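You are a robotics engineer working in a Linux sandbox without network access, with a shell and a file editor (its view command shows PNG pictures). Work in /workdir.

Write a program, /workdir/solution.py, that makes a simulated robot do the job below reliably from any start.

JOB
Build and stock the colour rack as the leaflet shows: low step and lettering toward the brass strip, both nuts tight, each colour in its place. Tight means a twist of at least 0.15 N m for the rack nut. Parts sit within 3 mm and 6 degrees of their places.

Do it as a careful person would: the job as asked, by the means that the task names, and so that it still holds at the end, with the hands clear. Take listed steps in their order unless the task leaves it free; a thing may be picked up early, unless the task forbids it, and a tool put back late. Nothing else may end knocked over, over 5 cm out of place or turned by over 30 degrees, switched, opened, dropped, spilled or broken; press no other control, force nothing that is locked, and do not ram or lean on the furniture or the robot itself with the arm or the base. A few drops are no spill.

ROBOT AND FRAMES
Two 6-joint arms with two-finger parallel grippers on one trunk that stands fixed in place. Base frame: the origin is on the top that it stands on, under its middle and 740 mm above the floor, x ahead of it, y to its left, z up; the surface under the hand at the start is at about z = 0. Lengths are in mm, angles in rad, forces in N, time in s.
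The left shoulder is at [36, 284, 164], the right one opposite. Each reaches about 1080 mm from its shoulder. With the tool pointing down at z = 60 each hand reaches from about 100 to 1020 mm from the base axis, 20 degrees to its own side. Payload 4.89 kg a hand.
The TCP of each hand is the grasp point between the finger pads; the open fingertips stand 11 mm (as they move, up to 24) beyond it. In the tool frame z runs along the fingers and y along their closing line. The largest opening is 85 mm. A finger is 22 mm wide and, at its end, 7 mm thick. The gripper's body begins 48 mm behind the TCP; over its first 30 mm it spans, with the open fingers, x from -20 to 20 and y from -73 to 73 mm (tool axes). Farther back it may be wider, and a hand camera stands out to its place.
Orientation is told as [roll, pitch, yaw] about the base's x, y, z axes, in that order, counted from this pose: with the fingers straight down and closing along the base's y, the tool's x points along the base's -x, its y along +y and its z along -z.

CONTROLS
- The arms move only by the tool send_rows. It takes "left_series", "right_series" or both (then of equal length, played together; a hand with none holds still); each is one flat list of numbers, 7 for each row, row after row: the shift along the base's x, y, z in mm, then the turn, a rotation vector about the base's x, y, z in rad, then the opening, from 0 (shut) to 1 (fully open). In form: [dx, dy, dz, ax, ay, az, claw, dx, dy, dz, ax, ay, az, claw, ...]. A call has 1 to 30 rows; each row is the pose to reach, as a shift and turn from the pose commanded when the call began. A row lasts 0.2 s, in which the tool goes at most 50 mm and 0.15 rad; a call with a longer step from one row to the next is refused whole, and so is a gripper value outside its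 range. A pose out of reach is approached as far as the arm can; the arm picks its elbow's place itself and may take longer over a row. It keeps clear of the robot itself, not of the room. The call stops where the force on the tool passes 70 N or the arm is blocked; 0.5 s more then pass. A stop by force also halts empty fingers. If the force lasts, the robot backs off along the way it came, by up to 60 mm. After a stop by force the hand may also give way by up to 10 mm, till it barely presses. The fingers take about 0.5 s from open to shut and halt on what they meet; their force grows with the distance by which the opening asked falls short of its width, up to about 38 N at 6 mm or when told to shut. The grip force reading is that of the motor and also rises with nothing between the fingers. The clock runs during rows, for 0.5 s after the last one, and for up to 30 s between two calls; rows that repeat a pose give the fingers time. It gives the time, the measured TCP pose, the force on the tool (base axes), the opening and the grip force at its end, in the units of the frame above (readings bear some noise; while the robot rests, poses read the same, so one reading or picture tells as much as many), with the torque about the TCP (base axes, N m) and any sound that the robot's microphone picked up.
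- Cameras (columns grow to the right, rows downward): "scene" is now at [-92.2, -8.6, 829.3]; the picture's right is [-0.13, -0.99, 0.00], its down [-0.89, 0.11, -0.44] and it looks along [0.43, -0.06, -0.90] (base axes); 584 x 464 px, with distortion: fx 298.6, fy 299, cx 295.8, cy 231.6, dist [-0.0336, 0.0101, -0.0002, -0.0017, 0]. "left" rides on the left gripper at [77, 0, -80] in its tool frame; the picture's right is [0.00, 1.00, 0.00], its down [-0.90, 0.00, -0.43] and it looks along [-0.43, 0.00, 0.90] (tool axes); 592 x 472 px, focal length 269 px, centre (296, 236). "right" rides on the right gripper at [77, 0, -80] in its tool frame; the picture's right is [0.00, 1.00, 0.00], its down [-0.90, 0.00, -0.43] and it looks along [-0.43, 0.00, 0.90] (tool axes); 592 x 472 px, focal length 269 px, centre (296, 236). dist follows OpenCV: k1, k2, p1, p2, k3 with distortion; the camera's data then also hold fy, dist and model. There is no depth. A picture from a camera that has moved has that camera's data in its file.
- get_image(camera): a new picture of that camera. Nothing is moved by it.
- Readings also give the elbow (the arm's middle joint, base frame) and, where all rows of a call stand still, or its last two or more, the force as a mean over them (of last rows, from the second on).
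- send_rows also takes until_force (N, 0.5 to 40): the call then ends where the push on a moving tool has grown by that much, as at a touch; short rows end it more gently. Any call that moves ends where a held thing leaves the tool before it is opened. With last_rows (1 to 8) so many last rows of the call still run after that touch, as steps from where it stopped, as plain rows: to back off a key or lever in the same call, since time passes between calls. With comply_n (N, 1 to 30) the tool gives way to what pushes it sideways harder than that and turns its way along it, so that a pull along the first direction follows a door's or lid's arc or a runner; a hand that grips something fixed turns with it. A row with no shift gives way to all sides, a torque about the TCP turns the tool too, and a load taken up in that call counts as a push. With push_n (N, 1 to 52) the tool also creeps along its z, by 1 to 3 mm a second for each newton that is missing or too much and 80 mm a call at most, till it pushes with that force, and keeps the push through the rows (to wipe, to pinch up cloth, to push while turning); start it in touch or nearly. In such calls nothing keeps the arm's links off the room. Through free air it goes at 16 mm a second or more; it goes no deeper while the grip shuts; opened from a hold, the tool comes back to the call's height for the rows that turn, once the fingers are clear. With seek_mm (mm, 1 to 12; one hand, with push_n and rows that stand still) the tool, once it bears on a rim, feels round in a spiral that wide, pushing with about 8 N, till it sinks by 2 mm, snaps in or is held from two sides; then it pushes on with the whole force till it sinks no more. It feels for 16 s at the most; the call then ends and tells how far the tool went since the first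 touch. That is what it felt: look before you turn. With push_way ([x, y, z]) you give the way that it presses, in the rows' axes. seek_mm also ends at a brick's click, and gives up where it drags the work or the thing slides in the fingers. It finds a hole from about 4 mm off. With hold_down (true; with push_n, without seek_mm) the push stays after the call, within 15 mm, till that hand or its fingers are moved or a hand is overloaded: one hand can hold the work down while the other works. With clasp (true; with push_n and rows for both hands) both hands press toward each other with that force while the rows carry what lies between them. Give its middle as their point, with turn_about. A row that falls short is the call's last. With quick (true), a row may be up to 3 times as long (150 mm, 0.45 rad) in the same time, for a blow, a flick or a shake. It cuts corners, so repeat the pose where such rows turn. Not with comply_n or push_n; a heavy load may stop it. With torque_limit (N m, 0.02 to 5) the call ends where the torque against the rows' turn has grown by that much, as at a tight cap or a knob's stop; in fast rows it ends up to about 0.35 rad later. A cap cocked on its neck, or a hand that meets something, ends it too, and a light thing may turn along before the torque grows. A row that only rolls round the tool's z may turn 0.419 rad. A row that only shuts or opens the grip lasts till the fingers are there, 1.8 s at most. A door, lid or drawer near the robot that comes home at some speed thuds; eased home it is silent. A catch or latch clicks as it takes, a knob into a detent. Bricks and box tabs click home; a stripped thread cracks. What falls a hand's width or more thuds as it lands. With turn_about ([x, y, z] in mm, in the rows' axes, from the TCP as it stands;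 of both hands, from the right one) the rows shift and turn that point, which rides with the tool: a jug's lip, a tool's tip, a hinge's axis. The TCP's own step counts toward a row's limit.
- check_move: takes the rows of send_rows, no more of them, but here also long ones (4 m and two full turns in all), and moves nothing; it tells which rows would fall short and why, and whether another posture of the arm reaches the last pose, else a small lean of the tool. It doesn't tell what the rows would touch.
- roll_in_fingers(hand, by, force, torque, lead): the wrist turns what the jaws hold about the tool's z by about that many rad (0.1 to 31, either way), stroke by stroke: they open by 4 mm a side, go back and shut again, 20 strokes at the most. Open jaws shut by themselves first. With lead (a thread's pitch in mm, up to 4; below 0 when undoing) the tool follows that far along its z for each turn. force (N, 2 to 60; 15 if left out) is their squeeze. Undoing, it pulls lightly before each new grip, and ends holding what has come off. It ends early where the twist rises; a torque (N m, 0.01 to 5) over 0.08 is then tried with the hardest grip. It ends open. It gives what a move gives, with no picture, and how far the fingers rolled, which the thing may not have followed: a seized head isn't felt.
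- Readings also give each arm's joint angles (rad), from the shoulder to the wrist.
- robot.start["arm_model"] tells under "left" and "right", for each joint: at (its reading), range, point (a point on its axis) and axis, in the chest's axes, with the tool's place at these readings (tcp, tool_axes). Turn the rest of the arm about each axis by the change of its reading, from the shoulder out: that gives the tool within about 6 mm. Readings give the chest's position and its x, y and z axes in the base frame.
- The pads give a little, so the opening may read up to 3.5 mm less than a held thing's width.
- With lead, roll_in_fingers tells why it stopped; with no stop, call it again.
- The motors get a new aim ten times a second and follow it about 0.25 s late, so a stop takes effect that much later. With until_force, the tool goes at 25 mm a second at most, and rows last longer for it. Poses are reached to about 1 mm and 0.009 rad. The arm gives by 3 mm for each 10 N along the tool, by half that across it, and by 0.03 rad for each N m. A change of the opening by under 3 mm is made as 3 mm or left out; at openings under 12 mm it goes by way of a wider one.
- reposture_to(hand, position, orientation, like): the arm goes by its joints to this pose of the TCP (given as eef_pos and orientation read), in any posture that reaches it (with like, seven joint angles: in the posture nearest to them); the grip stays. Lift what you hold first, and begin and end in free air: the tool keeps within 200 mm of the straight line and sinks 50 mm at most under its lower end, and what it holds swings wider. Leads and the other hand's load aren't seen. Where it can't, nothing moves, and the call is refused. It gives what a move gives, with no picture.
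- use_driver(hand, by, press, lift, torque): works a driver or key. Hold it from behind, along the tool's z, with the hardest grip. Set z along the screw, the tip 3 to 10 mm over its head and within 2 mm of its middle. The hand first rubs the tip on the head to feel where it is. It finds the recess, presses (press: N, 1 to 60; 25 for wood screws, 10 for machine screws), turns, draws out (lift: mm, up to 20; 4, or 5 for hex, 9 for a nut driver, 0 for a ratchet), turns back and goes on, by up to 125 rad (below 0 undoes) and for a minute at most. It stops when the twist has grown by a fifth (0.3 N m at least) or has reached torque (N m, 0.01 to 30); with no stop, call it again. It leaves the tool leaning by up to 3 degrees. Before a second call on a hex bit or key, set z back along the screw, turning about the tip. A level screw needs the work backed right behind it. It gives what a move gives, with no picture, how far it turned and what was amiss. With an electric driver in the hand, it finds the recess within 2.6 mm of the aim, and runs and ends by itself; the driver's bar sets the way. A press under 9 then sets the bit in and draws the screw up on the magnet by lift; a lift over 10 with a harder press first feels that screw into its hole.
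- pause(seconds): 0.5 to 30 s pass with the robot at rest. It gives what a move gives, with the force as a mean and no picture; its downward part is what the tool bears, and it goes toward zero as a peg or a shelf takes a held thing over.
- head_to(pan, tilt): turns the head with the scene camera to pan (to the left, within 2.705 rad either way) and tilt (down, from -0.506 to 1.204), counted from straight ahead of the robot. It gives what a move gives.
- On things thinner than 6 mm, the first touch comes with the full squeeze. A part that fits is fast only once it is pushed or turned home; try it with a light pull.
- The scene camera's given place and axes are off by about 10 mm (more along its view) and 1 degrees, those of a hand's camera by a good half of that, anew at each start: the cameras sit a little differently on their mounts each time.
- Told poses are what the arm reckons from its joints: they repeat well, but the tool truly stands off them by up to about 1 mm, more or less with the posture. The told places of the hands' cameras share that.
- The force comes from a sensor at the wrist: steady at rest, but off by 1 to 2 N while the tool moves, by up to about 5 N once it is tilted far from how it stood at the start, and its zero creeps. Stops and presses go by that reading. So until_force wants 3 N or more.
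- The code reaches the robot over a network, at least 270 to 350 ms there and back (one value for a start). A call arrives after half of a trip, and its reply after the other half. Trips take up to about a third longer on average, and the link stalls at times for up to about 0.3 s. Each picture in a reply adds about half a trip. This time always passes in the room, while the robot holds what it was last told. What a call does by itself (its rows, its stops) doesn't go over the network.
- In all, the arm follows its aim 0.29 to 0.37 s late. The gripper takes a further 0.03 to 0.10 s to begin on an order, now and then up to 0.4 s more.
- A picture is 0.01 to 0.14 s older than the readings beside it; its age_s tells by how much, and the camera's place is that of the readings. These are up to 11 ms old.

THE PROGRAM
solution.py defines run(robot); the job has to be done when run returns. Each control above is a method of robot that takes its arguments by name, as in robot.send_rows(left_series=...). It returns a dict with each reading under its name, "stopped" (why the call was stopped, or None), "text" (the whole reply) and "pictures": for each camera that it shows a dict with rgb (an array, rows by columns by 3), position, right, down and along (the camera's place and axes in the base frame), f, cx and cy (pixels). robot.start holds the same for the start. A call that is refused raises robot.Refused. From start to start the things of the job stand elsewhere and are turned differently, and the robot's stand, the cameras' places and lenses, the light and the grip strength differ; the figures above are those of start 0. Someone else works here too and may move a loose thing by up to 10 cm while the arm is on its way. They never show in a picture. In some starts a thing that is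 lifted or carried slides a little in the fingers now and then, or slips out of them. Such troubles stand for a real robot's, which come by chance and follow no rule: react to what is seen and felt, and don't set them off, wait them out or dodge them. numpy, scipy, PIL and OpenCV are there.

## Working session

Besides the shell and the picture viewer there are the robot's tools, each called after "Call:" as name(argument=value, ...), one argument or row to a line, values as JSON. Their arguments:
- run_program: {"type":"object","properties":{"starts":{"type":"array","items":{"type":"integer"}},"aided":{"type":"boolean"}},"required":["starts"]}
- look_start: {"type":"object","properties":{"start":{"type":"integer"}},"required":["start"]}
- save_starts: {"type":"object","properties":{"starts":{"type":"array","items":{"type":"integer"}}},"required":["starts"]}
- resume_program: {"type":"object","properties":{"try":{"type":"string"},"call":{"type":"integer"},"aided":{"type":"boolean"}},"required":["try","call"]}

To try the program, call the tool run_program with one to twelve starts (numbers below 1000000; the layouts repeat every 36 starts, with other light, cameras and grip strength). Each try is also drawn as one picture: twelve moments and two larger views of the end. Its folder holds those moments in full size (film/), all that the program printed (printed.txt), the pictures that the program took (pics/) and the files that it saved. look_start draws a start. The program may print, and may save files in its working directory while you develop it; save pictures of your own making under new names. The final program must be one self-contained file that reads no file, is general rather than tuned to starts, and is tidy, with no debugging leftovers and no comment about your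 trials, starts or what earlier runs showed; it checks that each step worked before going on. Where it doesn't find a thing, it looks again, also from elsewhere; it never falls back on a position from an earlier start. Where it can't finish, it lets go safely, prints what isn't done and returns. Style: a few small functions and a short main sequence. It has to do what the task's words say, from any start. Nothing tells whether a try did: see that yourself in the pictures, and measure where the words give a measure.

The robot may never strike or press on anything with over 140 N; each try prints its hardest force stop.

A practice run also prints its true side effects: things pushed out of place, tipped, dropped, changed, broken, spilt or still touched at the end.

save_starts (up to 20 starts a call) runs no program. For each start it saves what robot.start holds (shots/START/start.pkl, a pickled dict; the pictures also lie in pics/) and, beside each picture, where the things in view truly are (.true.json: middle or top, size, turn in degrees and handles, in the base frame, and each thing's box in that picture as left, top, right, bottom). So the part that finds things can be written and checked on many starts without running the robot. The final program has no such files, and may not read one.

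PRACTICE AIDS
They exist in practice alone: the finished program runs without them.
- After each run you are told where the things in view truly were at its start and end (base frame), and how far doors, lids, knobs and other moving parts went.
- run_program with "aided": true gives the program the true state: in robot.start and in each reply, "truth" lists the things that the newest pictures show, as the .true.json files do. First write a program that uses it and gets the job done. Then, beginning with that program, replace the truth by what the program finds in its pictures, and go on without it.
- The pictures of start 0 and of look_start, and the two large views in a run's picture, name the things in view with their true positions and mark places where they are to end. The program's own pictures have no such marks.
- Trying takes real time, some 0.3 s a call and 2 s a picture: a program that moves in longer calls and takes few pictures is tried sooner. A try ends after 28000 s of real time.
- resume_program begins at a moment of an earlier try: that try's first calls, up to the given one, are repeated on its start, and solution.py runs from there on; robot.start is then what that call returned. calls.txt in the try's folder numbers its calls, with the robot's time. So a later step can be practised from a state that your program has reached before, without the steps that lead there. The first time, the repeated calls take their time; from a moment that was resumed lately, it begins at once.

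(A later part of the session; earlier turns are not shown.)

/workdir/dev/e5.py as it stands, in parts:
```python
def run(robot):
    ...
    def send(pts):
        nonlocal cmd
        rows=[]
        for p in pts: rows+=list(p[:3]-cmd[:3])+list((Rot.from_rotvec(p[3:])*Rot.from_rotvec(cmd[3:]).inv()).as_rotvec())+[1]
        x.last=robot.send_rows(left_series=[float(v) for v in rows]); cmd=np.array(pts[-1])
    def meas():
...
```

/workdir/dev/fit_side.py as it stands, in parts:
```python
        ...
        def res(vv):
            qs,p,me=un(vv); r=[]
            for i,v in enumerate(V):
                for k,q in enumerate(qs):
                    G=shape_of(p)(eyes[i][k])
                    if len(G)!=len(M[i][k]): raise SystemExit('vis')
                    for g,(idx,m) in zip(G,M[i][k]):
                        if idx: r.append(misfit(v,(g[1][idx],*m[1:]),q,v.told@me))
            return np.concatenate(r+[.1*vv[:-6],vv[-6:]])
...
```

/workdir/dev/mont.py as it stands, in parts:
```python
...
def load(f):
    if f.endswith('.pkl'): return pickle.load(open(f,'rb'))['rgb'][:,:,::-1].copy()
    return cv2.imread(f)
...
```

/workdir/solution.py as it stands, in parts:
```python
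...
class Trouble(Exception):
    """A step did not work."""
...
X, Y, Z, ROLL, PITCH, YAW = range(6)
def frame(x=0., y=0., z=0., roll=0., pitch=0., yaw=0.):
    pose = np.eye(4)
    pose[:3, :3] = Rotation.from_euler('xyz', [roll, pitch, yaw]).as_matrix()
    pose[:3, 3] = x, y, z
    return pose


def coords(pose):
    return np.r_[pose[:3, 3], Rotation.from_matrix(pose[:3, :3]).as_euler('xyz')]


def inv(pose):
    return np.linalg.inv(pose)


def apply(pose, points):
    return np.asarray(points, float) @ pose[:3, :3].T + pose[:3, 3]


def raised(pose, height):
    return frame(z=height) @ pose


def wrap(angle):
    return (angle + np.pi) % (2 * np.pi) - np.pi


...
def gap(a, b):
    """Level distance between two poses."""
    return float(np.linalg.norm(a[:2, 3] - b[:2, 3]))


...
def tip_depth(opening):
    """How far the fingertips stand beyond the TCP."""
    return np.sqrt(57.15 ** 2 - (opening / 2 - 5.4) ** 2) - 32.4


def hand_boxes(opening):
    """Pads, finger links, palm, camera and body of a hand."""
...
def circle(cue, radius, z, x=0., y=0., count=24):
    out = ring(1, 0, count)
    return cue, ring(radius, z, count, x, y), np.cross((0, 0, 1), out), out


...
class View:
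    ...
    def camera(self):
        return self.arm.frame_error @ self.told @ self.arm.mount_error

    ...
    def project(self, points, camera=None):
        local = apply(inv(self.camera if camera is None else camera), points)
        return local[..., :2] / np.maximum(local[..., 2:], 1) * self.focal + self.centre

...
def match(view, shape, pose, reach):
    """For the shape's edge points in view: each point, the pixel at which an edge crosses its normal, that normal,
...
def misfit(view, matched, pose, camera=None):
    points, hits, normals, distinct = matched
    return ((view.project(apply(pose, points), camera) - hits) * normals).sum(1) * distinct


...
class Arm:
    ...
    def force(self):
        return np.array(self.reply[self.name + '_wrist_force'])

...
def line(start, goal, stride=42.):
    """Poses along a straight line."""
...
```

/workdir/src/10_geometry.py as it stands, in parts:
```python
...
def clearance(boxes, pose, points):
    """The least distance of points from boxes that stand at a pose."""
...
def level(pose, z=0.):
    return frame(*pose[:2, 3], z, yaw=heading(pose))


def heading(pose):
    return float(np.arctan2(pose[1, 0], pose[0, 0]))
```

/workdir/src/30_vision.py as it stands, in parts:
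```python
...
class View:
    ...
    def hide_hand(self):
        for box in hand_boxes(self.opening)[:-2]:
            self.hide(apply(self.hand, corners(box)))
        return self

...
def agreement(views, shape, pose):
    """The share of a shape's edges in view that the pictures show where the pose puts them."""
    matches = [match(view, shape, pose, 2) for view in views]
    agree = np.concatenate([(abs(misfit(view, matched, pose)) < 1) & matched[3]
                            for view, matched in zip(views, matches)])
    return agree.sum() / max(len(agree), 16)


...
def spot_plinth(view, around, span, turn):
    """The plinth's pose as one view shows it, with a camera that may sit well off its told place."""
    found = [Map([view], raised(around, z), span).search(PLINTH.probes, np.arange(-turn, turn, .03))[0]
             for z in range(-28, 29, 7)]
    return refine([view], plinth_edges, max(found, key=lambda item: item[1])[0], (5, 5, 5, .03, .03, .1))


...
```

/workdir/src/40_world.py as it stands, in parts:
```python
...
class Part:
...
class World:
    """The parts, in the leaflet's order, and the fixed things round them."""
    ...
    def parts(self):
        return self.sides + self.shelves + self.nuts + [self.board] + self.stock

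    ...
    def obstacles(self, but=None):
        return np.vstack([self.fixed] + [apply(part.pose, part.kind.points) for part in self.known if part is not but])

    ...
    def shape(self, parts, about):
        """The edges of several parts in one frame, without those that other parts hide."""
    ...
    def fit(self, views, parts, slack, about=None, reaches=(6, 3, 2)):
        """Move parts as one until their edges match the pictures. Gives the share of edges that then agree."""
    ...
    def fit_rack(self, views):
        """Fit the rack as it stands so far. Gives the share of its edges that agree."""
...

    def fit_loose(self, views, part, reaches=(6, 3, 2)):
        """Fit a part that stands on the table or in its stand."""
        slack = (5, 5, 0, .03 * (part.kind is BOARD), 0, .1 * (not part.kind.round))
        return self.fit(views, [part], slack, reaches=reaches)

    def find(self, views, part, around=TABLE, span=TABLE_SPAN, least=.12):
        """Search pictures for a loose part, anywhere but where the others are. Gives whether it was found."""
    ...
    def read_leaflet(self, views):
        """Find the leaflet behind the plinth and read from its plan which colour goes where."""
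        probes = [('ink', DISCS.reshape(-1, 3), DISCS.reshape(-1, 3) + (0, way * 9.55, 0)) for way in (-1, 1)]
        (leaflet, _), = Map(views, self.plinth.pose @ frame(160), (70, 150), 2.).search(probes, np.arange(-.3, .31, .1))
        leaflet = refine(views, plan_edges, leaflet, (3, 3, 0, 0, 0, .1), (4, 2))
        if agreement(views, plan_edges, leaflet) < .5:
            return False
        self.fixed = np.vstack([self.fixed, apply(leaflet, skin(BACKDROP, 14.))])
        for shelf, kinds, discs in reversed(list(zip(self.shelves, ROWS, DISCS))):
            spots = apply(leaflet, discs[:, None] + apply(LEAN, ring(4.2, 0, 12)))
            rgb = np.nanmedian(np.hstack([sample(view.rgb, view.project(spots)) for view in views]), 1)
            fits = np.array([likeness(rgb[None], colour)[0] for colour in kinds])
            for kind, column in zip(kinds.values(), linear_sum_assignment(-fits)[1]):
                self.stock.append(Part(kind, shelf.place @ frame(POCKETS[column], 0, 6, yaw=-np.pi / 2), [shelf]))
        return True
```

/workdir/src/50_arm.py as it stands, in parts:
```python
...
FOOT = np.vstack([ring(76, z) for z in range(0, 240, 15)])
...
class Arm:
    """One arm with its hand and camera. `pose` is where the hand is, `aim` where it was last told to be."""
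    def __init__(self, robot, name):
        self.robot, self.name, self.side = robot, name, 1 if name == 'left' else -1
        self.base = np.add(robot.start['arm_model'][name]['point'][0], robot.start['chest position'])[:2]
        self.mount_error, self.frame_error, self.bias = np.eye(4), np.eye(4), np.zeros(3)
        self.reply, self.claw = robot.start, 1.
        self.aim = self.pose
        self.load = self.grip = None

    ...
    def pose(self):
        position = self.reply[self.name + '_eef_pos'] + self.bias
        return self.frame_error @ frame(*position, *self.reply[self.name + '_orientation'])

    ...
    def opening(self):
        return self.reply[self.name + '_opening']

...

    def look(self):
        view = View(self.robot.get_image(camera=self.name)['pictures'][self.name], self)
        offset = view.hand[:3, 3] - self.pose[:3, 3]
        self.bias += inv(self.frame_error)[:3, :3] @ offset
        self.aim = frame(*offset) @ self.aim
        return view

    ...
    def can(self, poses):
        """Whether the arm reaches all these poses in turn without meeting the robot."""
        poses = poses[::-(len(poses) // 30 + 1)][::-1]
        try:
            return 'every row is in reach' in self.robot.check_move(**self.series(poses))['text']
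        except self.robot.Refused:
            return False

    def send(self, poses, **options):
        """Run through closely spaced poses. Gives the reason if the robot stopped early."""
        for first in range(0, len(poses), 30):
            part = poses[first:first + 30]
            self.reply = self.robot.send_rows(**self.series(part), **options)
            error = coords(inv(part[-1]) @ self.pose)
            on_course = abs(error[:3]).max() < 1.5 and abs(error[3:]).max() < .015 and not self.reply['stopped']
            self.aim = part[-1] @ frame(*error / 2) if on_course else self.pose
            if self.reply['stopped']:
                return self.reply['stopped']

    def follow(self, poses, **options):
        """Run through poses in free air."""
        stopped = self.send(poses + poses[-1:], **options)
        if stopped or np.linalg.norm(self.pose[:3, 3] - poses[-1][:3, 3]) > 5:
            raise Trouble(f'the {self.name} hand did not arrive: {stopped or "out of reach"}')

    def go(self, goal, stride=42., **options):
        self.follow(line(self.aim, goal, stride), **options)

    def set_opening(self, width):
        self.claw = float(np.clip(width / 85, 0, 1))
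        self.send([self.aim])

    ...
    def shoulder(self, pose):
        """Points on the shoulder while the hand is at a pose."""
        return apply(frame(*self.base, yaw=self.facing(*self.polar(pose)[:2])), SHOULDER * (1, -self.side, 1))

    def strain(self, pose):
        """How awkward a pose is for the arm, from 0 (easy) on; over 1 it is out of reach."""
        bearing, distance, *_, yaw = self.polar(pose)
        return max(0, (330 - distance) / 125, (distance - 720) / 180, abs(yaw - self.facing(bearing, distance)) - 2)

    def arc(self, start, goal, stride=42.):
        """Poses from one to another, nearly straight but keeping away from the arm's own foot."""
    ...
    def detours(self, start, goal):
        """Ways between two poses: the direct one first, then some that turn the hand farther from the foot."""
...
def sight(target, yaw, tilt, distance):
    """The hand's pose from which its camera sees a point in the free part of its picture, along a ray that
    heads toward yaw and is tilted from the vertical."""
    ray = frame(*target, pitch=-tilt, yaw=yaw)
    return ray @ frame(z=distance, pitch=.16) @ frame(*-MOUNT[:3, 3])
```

View /workdir/tmp/m.png

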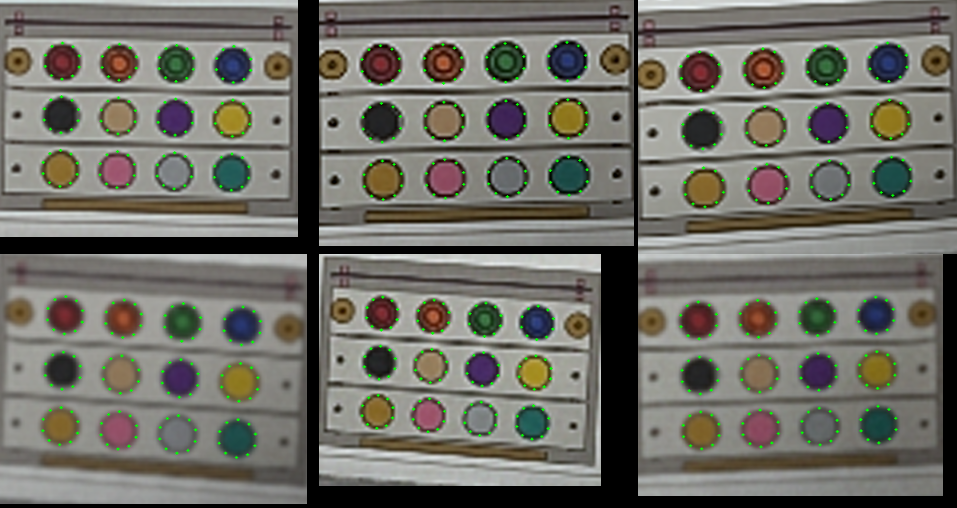

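```bash
cd /workdir && sed -i 's/plan_edges, leaflet) < .5/plan_edges, leaflet) < .85/' src/40_world.py && cat > src/60_job.py <<'E'
# ---------------------------------------------------------------- the job

SURVEY = [((170, -320), -2.2, .45), ((150, 100), -1.57, .15), ((500, 330), 0, .3), ((320, 540), 0, 0)]
CALIBRATION = [(0, 1.3, .25, 320), (50, 0, .1, 260), (0, 0, .65, 260), (-50, 0, .1, 260), (0, -1.3, .25, 320)]
TWIST, THREAD = .22, .8


class Lost(Trouble):
    """A part is not where it was last seen."""


class Job:
    def __init__(self, robot):
        self.robot, self.world = robot, World()
        self.arms = [Arm(robot, name) for name in ('right', 'left')]

    # -- getting about

    def other(self, arm):
        return self.arms[arm is self.arms[0]]

    def room(self, arm, poses, opening, part=None, grip=None):
        """The least room round a hand at these poses, and round the part if it is carried."""
        points, other = self.world.obstacles(but=part), self.other(arm)
        robot = np.vstack([FOOT + (*arm.base, 0), FOOT + (*other.base, 0), other.shoulder(other.aim)])
        least = min(clearance(hand_boxes(opening), pose, points) for pose in poses)
        if grip is None:
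            return least
        return min(least, *(clearance(part.kind.boxes, pose @ grip, np.vstack([points, robot, arm.shoulder(pose)]))
                            for pose in poses))

    def route(self, arm, goal, lowest=0.):
        """The lowest way to a pose that keeps clear of everything, or None."""
        start, tries = arm.aim, 0
        for height in np.arange(max(start[2, 3], goal[2, 3], lowest), 460, 30):
            a, b = (raised(pose, height - pose[2, 3]) for pose in (start, goal))
            for way in arm.detours(a, b):
                needed = min(18, self.room(arm, [a, b], arm.opening, arm.load, arm.grip) - 1)
                if needed > 3 and self.room(arm, way, arm.opening, arm.load, arm.grip) >= needed:
                    poses = line(start, a) + way + line(b, goal)
                    if arm.can(poses):
                        return poses
                    tries += 1
            if tries > 5:
                break

    def travel(self, arm, goal, lowest=0.):
        poses = self.route(arm, goal, lowest)
        if poses is None:
            raise Trouble(f'the {arm.name} hand has no free way')
        arm.follow(poses)

    def park(self, arm):
        if gap(arm.aim, arm.parking) > 20:
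            self.travel(arm, arm.parking)

    def look_from(self, arm, poses, lowest=0.):
        """Views from those of the poses that the arm can get to."""
        for pose in poses:
            way = self.room(arm, [pose], arm.opening) > 15 and self.route(arm, pose, lowest)
            if way:
                arm.follow(way)
                yield arm.look()

    # -- finding things

    def overlook(self, arm):
        poses = [sight((x, y * arm.side, 0), yaw * arm.side, tilt, 430) for (x, y), yaw, tilt in SURVEY]
        return [view.hide_hand() for view in self.look_from(arm, poses, 300)]

    def find_plinth(self, arm):
        for view in self.look_from(arm, [sight((400, y, 0), 0, .2, 430) for y in (-80, -330, 170)], 300):
            pose = spot_plinth(view, frame(400, view.camera[1, 3]), (280, 400), .5)
            if agreement([view], plinth_edges, pose) > .6:
                return level(pose)
        raise Trouble('the plinth was not found')

    def calibrate(self, arm):
        """Fit the arm's camera, and the arm itself, to the plinth. Gives the views taken."""
        plinth = self.world.plinth
        for _ in range(2):
            seen = self.find_plinth(arm)
            poses = [sight(apply(seen, (0, y * arm.side, 18)), heading(seen) + yaw * arm.side, tilt, distance)
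                     for y, yaw, tilt, distance in CALIBRATION]
            views = list(self.look_from(arm, poses[:1], 300)) + list(self.look_from(arm, poses[1:]))
            seen = calibrate(arm, views, seen)
            if len(views) > 2 and agreement(views, plinth_edges, seen) > .6:
                if plinth.pose is not None and gap(plinth.pose, seen) < 6:
                    arm.shift_frame(level(plinth.pose) @ inv(level(seen)))
                plinth.pose = arm.frame_error @ seen
                return [view.hide_hand() for view in views]
        raise Trouble(f'the {arm.name} camera could not be calibrated')

    def read_leaflet(self, arm):
        rack, views = self.world.plinth.pose, []
        poses = [sight(apply(rack, (150, y, 40)), heading(rack), .75, 280) for y in (-10, 60, -90, 140)]
        for view in self.look_from(arm, poses):
            views.append(view.hide_hand())
            if len(views) > 1 and self.world.read_leaflet(views):
                return views
        raise Trouble('the leaflet could not be read')

    def survey(self):
        views = []
        for arm in self.arms:
            self.park(self.other(arm))
            views += self.calibrate(arm)
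            if not self.world.stock:
                views += self.read_leaflet(arm)
            views += self.overlook(arm)
        for part in sorted(self.world.parts, key=lambda part: part.kind is NUT):
            self.world.find(views, part)

    def look_for(self, part, arm):
        """Find a part again: round its last place first, then all over the table."""
        views = []
        self.park(self.other(arm))
        if part.pose is not None:
            spot = (*part.pose[:2, 3], 20)
            ahead = np.arctan2(*(spot[:2] - arm.base)[::-1])
            for view in self.look_from(arm, [sight(spot, ahead + turn, .4, 330) for turn in (0, 1.1, -1.1)]):
                views.append(view.hide_hand())
                if len(views) > 1 and self.world.find(views, part, part.pose, (190, 190), .2):
                    return
        for arm in (arm, self.other(arm)):
            self.park(self.other(arm))
            views += self.overlook(arm)
            if self.world.find(views, part):
                return
        part.pose = None
        raise Trouble('it was not found')

    # -- taking a part

    def grips(self, part):
        """Poses of the hand in a part's frame, each with a cost."""
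        kind = part.kind
        leans = {SIDE: (0,), BOARD: (0,), NUT: (0, .25, -.25, .45, -.45)}.get(kind, (0, .25, -.25, .45, -.45, .65))
        for yaw, lean in product(np.arange(0, 6.28, np.pi / (8 if kind.round else 1)), leans):
            height = kind.grip[1] + 11 * np.sin(abs(lean)) + 6 * np.cos(lean)
            yield (frame(kind.grip[0], 0, height, pitch=-lean, yaw=yaw) @ frame(z=tip_depth(kind.width) - 6),
                   6 * abs(lean) + (kind is SIDE and yaw > 1))

    def spin(self, arm, part, hold):
        """The cheapest turn about its own axis with which a part so held goes into the rack, and its cost."""
        kind, target, options = part.kind, self.world.target(part), [(np.inf, None)]
        turns = (0, .8, -.8, 1.6, -1.6, np.pi) if kind.round else (0, np.pi) if kind is SHELF else (heading(hold),)
        for turn in turns:
            goal = target @ frame(yaw=turn - heading(hold)) @ hold
            cost = arm.strain(goal) + kind.round * abs(turn)
            if arm.strain(goal) < 1 and cost < min(options)[0] and self.room(
                    arm, [goal, raised(goal, 25)], kind.width + 9, part) > 2.5:
                options.append((cost, turn - heading(hold)))
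        return min(options)

    def plan(self, part):
        """Choose the arm, its hold on the part and the part's turn in the rack, and bring the hand over it."""
        kind, options = part.kind, []
        for arm in self.arms:
            spins = {}
            for hold, cost in self.grips(part):
                grasp = part.pose @ hold
                if arm.strain(grasp) < 1:
                    key = round(coords(hold)[PITCH], 2), kind.round or heading(hold)
                    if key not in spins:
                        spins[key] = [*self.spin(arm, part, hold), heading(hold)]
                    extra, turn, yaw = spins[key]
                    if turn is not None:
                        cost += (extra + arm.strain(grasp) + .7 * (gap(arm.aim, arm.parking) < 20)
                                 + .15 * abs(wrap(heading(grasp) - heading(self.world.plinth.pose))))
                        options.append((cost, arm, hold, turn + yaw - heading(hold)))
        options.sort(key=lambda option: option[0])
        for needed in (7, 2):
            for _, arm, hold, turn in options:
                grasp, goal = part.pose @ hold, self.world.target(part) @ frame(yaw=turn) @ hold
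                over = raised(grasp, self.over(part) + 70)
                if self.room(arm, line(over, grasp, 30), kind.width + 17, part) < needed:
                    continue
                self.park(self.other(arm))
                if arm.can(arm.arc(arm.aim, raised(over, 60)) + [over, grasp, over] + arm.arc(
                        raised(over, 60), raised(goal, 120)) + [goal]):
                    way = self.route(arm, over)
                    if way:
                        arm.claw = (kind.width + 17) / 85
                        arm.follow(way)
                        return arm, hold, turn
        raise Trouble('it is out of reach')

    @staticmethod
    def over(part):
        """How far above its grip the fingertips clear a part."""
        return part.kind.top - part.kind.grip[1] + 10

    def pick(self, arm, part, hold):
        """Home in on a part, grip it and lift it."""
        kind = part.kind
        for height in (self.over(part), self.over(part) - 6):
            view, expected = arm.look().hide_hand(), part.pose
            if self.world.fit_loose([view], part, (9, 4, 2)) < .4 or gap(part.pose, expected) > 8:
                part.pose = expected
                raise Lost('it is not where it was seen')
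            arm.go(raised(level(part.pose, kind.rest) @ hold, height))
        arm.go(level(part.pose, kind.rest) @ hold, 5., until_force=6)
        arm.set_opening(kind.width - 9)
        if abs(arm.opening - kind.width + 1.5) > 3.5:
            raise Trouble(f'the fingers closed to {arm.opening:.0f} mm')
        arm.load, arm.grip = part, inv(hold)
        arm.go(raised(arm.aim, 28), 8.)

    # -- putting it in

    def witness(self, arm, part):
        """A view of a held plate's face from the other hand."""
        other = self.other(arm)
        middle = apply(arm.aim @ arm.grip, (0, 0, 45))
        ahead = np.arctan2(*(middle[:2] - other.base)[::-1])
        yaws = [heading(arm.aim) + side + turn for side in (-np.pi / 2, np.pi / 2) for turn in (0, -.4, .4)]
        poses = [sight(middle, yaw, tilt, distance) for tilt, distance in ((.9, 290), (.7, 330))
                 for yaw in sorted(yaws, key=lambda yaw: abs(wrap(yaw - ahead)) + 2 * abs(np.cos(yaw - heading(arm.aim))))]
        if np.linalg.norm(other.aim[:3, 3] - middle) < 260:
            return other.look().hide_hand()
        for view in self.look_from(other, [pose for pose in poses if other.strain(pose) < 1]):
            return view.hide_hand()

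    def measure(self, arm, part):
        """See how the part sits in the fingers and where the rack stands."""
        world, kind = self.world, part.kind
        part.pose = arm.aim @ arm.grip
        second = kind in (SIDE, BOARD) and self.witness(arm, part)
        view = arm.look().hide_hand()
        part.pose = view.hand @ arm.grip
        if second:
            world.fit_rack([second])
            held = world.fit([second], [part], (5, .5, 5, 0, .06, 0), view.hand, (12, 6, 3, 2))
            by_rack = inv(world.plinth.pose) @ part.pose
        else:
            held = world.fit([view], [part], (3, .3, 2, 0, .03, .004 * (not kind.round)), view.hand, (12, 6, 3, 2))
        if world.fit_rack([view]) < .3:
            raise Trouble('the rack is not where it was seen')
        if part in world.stock:
            world.fit([view], part.supports, (.5, .5, .3, 0, 0, .004), reaches=(2, 2))
        if second:
            seen = coords(inv(view.hand @ arm.grip) @ world.plinth.pose @ by_rack)
            part.pose = view.hand @ arm.grip @ frame(seen[X], 0, seen[Z], pitch=seen[PITCH])
        if held < .3:
            raise Trouble('it is not seen in the fingers')
        arm.grip = inv(view.hand) @ part.pose

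    def align(self, arm, part, turn, height):
        """Hold the part square over its place. Gives the hand's pose with the part seated."""
        target = self.world.target(part) @ frame(yaw=turn)
        goal = target @ inv(arm.grip)
        for _ in range(4):
            error = abs(coords(inv(goal) @ arm.pose)[3:]).max()
            if error < (.02 if part.kind.round else .0035):
                break
            if error < .015:
                arm.go(raised(goal, height) @ frame(yaw=.025))
            arm.go(raised(goal, height))
        hand = arm.pose
        shift = target[:3, 3] - (hand @ arm.grip)[:3, 3] + hand[:3, 3] - arm.aim[:3, 3]
        return frame(*shift) @ arm.aim

    def lower(self, arm, part, goal):
        """Let the part down until it bears on something. Gives how far it then is above its place."""
        near = raised(goal, part.kind.entry + 3.5)
        arm.go(near)
        arm.send(line(near, raised(goal, -2.5), 1.6), until_force=4)
        return arm.pose[2, 3] - goal[2, 3]

    def insert(self, arm, part, turn):
        kind = part.kind
        height = kind.entry + (14 if kind.round else 30)
        self.travel(arm, raised(self.world.target(part) @ frame(yaw=turn) @ inv(arm.grip), height))
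        for attempt in range(3):
            self.measure(arm, part)
            goal = self.align(arm, part, turn, height)
            short = self.lower(arm, part, goal)
            if kind is NUT:
                return self.tighten(arm, goal)
            if short > 2.5 and attempt:
                arm.send([arm.aim] * 3, push_n=10, seek_mm=4, push_way=[0, 0, -1])
                short = arm.pose[2, 3] - goal[2, 3]
            if short <= 2.5:
                arm.send([raised(arm.aim, -2)] * 2)
                return
            arm.go(raised(arm.aim, height - short), 10.)
        raise Trouble('it does not go in')

    def tighten(self, arm, goal):
        for _ in range(8):
            arm.reply = self.robot.roll_in_fingers(hand=arm.name, by=25, force=20, torque=TWIST, lead=THREAD)
            arm.aim, arm.load, arm.grip = arm.pose, None, None
            if arm.reply['stopped'] or arm.pose[2, 3] < goal[2, 3] - 1:
                return

    def release(self, arm, part):
        """Open the fingers and draw them up."""
        arm.load = arm.grip = None
        arm.set_opening(part.kind.width + 9)
        arm.go(raised(arm.aim, self.over(part) + 10), 15.)

    def inspect(self, arm, part):
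        """Check by sight that a part sits in its place, and note how the rack stands now."""
        world, kind = self.world, part.kind
        part.pose = world.target(part)
        views = [arm.look().hide_hand()]
        if not kind.round:
            self.park(self.other(arm))
            arm.claw = 1.
            rack = world.plinth.pose
            pose = sight(apply(rack, (10, 0, 60 + 50 * (kind is BOARD))), heading(rack), .45, 290)
            views = [view.hide_hand() for view in self.look_from(arm, [pose])] or views
        world.fit_rack(views)
        part.pose = world.target(part)
        agree = world.fit(views, [part], (2, 2, 1, .01, .01, .02 * (not kind.round)), reaches=(4, 2))
        off = np.linalg.norm(apply(part.pose, kind.points) - apply(world.target(part), kind.points), axis=1).max()
        if agree < .35 or off > 3:
            raise Trouble('it does not sit in its place')
        part.installed = True
        for built in () if kind.round else world.rack[1:]:
            if not built.kind.round:
                built.pose = world.plinth.pose @ level(inv(world.plinth.pose) @ built.pose, built.place[2, 3])
                world.fit(views, [built], (1, 1, 0, 0, 0, .01), reaches=(2, 2))

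    def install(self, part):
        arm, trouble = max(self.arms, key=lambda arm: gap(arm.aim, arm.parking)), None
        for _ in range(4):
            try:
                if part.pose is None or trouble:
                    self.look_for(part, arm)
                arm, hold, turn = self.plan(part)
                self.pick(arm, part, hold)
                self.insert(arm, part, turn)
                self.release(arm, part)
                return self.inspect(arm, part)
            except Lost as error:
                trouble = error
        raise trouble


def run(robot):
    job = Job(robot)
    try:
        job.survey()
        for part in job.world.parts:
            job.install(part)
    except Trouble as trouble:
        print('Not done:', trouble)
E
python3 - <<'E'
s=open('src/50_arm.py').read()
s=s.replace('''    def look(self):''','''    def shift_frame(self, shift):
        self.frame_error, self.aim = shift @ self.frame_error, shift @ self.aim

    def look(self):''')
open('src/50_arm.py','w').write(s)
E
cat > dev/trace.py <<'E'


# ======== dev tracing (not part of the solution)
import functools, pickle, sys, os, time as _time
np.set_printoptions(precision=2, suppress=True, linewidth=200)
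_S = {'n': 0, 'clock': 0}
def _log(*a): print('[%d %.0fs]' % (_S['n'], _S['clock']), *a, flush=True)
class _Robot:
    def __init__(s, r): s._r = r; s.start = r.start; s.Refused = r.Refused
    def __getattr__(s, name):
        def call(**k):
            _S['n'] += 1
            rep = getattr(s._r, name)(**k); _S['clock'] = rep.get('clock', _S['clock'])
            opts = {a: b for a, b in k.items() if 'series' not in a}
            if name == 'check_move':
                if 'every row is in reach' not in rep['text']: _log('   no:', rep['text'][:110].replace('\n', ' '))
            elif name != 'get_image':
                t = rep['text']; extra = [x for x in rep if x not in s.start and x not in ('stopped', 'text', 'pictures') and not x.startswith(('left_', 'right_'))]
                h = k.get('hand') or ('left' if 'left_series' in k else 'right')
                if rep['stopped'] or 'seek_mm' in k or name != 'send_rows' or extra:
                    _log('  ', name, opts, 'z %.1f' % rep[h + '_eef_pos'][2], 'F', rep[h + '_wrist_force'], 'open', rep[h + '_opening'], (rep['stopped'] or '')[:130], {x: rep[x] for x in extra},
                         ' | '.join(l for l in t.split('\n') if not l.startswith(('left_', 'right_', 'clock', 'chest', 'head')))[:500] if name != 'send_rows' or 'seek_mm' in k else '')
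            return rep
        return call
def _wrap(cls, name, before=None, after=None):
    f = getattr(cls, name)
    @functools.wraps(f)
    def g(self, *a, **k):
        m = before(self, *a, **k) if before else None
        try: r = f(self, *a, **k)
        except Trouble as t:
            if not hasattr(t, 'told'): t.told = 1; _log('!!', name, t)
            raise
        if after: after(self, m, r, *a, **k)
        return r
    setattr(cls, name, g)
def _fit_after(w, before, r, views, parts, slack, about=None, reaches=None):
    caller = sys._getframe(2).f_code.co_name
    if caller == 'fit_loose' and sys._getframe(3).f_code.co_name == 'find': return
    d = coords(inv(before) @ parts[0].pose)
    _log('   fit', caller, parts[0].kind.name, views[0].arm.name, 'agree %.2f' % r, d[:3], (d[3:] * 1000).round())
    ref = parts[0].pose; im = _draw(views[0], w.shape(parts, ref), ref)
    cv2.imwrite('f%04d_%s_%s.jpg' % (_S['n'], caller, parts[0].kind.name.replace(' ', '_')), im, [1, 88])
def _draw(view, shape, pose):
    im = np.clip(view.rgb * 150, 0, 255).astype(np.uint8)[:, :, ::-1].copy()
    im = cv2.resize(im, None, fx=2, fy=2, interpolation=cv2.INTER_CUBIC)
    m = match(view, shape, pose, 2); px = view.project(apply(pose, m[0])); e = misfit(view, m, pose)
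    for p, ok, er in zip(px, m[3], e):
        cv2.circle(im, tuple(np.round(((p + .5) * 2 - .5) * 16).astype(int)), 22, (0, 255, 0) if ok and abs(er) < 1 else (0, 0, 255), -1, cv2.LINE_AA, 4)
    return im[::-1, ::-1]
_wrap(World, 'fit', lambda w, views, parts, *a, **k: parts[0].pose, _fit_after)
_wrap(World, 'find', None, lambda w, m, r, views, part, *a: (not r or a) and _log('find', part.kind.name, r, part.pose is not None and coords(part.pose)))
_wrap(Job, 'survey', None, lambda j, m, r: _log('survey', *['%s(%d,%d)' % (p.kind.name.split()[0], *p.pose[:2, 3]) for p in j.world.known]))
def _save(j, part):
    w = j.world; i = w.parts.index(part); _log('==== part', i, part.kind.name)
    st = {'fixed': w.fixed, 'poses': [(p.kind.name, p.place, p.pose, p.installed) for p in [w.plinth] + w.parts], 'n': _S['n'],
          'arms': [{k: getattr(a, k) for k in ('mount_error', 'frame_error', 'bias', 'claw', 'aim')} for a in j.arms]}
    pickle.dump(st, open('state%02d.pkl' % i, 'wb'))
_wrap(Job, 'install', _save)
_wrap(Job, 'plan', None, lambda j, m, r, part: _log(' plan', r[0].name, 'hand', coords(part.pose @ r[1]), 'turn %.2f' % r[2]))
_wrap(Job, 'pick', None, lambda j, m, r, arm, *a: _log(' picked, opening', arm.opening, 'F', arm.reply[arm.name + '_wrist_force']))
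_wrap(Job, 'lower', None, lambda j, m, r, arm, *a: _log(' lower: short %.1f' % r, 'F', arm.reply[arm.name + '_wrist_force']))
_wrap(Job, 'inspect', None, lambda j, m, r, arm, part: _log(' seated', coords(inv(j.world.plinth.pose @ part.place) @ part.pose) * [1, 1, 1, 100, 100, 100]))
for _n in ('insert', 'look_for', 'measure', 'travel'): _wrap(Job, _n)
_run = run
RESUME = LAST = None
def run(robot):
    robot = _Robot(robot)
    if RESUME:
        st = pickle.loads(RESUME); _S['n'] = st['n']
        def survey(j):
            w = j.world; w.fixed = st['fixed']; kinds = {k.name: (k, s) for r, s in zip(ROWS, w.shelves) for k in r.values()}
            w.stock = [Part(kinds[n][0], pl, [kinds[n][1]]) for n, pl, _, _ in st['poses'][9:]]
            for p, (n, pl, pose, inst) in zip([w.plinth] + w.parts, st['poses']): p.pose, p.installed = pose, inst
            for a, d in zip(j.arms, st['arms']): a.__dict__.update(d)
        Job.survey = survey
    inst = Job.install
    def install(j, part):
        if part.installed: return
        if LAST is not None and j.world.parts.index(part) > LAST: raise SystemExit
        return inst(j, part)
    Job.install = install
    _run(robot)
E
cat > dev/build.sh <<'E'
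#!/bin/bash
# dev/build.sh [LAST part index] [state pkl]   -> traced solution.py ; dev/build.sh final -> clean
cd /workdir
if [ "$1" = final ]; then cat src/*.py > solution.py; exit; fi
cat src/*.py dev/trace.py > solution.py
[ -n "$1" ] && [ "$1" != - ] && echo "LAST = $1" >> solution.py
[ -n "$2" ] && python3 -c "
import pickle,zlib,base64,numpy as np
st=pickle.load(open('$2','rb')); st['fixed']=st['fixed'].astype(np.float16).astype(np.float32); import sys; print('resume at call',st['n'],file=sys.stderr)
print('import zlib,base64; RESUME = zlib.decompress(base64.b64decode(%r))'%base64.b64encode(zlib.compress(pickle.dumps(st))))" >> solution.py
python3 -m py_compile solution.py
E
chmod +x dev/build.sh; python3 - <<'E'
s=open('/workdir/dev/trace.py').read()
s=s.replace("raise SystemExit","raise Trouble('dev stop')")
s=s.replace("_run = run","""_real_print = print
_OUT = open('log.txt', 'w')
def _log(*a): _real_print('[%d %.0fs]' % (_S['n'], _S['clock']), *a, file=_OUT, flush=True)
_run = run""")
open('/workdir/dev/trace.py','w').write(s)
E
dev/build.sh 6
```

```text
(no output)
```

Call:
run_program(
  starts=[3],
)

```text
start 3: the program ran to its end; ended at 292 s after 149 calls; force stops 0; side effects: none; picture: runs/011_start3/film.png
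truly, at the start (base frame, mm): marble plinth middle [378.0, -111.0, 9.0], turned -94.0 degrees; stepped side middle [344.0, 124.0, 62.0], turned -88.0 degrees; stepped side middle [346.0, 73.0, 62.0], turned -88.0 degrees; rack shelf middle [313.0, -310.0, 6.0], turned 8.0 degrees; rack shelf middle [327.0, -391.0, 6.0], turned -1.0 degrees; rack shelf middle [363.0, -459.0, 6.0], turned 3.0 degrees; back board middle [558.0, -404.0, 69.0], turned -74.0 degrees; gold glitter pot middle [177.0, -217.0, 13.0], turned 174.0 degrees; pink glitter pot middle [397.0, -545.0, 13.0], turned -24.0 degrees; silver glitter pot middle [113.0, -6.0, 13.0], turned 0.0 degrees; teal glitter pot middle [148.0, -163.0, 13.0], turned -18.0 degrees; black powder jar middle [252.0, 203.0, 21.0], turned 135.0 degrees; beige powder jar middle [115.0, 178.0, 21.0], turned -99.0 degrees; purple powder jar middle [119.0, 264.0, 21.0], turned -59.0 degrees; yellow powder jar middle [229.0, -53.0, 21.0], turned -146.0 degrees; red lacquer bottle middle [328.0, 347.0, 34.0], turned 161.0 degrees
truly, at the end (base frame, mm): marble plinth middle [378.0, -111.0, 9.0], turned -94.0 degrees; stepped side middle [374.0, -225.0, 64.0], turned -94.0 degrees; stepped side middle [389.0, 3.0, 64.0], turned -94.0 degrees; rack shelf middle [313.0, -310.0, 6.0], turned 8.0 degrees; rack shelf middle [327.0, -391.0, 6.0], turned -1.0 degrees; rack shelf middle [363.0, -459.0, 6.0], turned 3.0 degrees; back board middle [558.0, -404.0, 69.0], turned -74.0 degrees; gold glitter pot middle [177.0, -217.0, 13.0], turned 174.0 degrees; pink glitter pot middle [397.0, -545.0, 13.0], turned -24.0 degrees; silver glitter pot middle [113.0, -6.0, 13.0], turned 0.0 degrees; teal glitter pot middle [148.0,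 -163.0, 13.0], turned -18.0 degrees; black powder jar middle [252.0, 203.0, 21.0], turned 135.0 degrees; beige powder jar middle [115.0, 178.0, 21.0], turned -99.0 degrees; purple powder jar middle [119.0, 264.0, 21.0], turned -59.0 degrees; yellow powder jar middle [229.0, -53.0, 21.0], turned -146.0 degrees; red lacquer bottle middle [328.0, 347.0, 34.0], turned 161.0 degrees
Not done: the right hand did not arrive: out of reach
```

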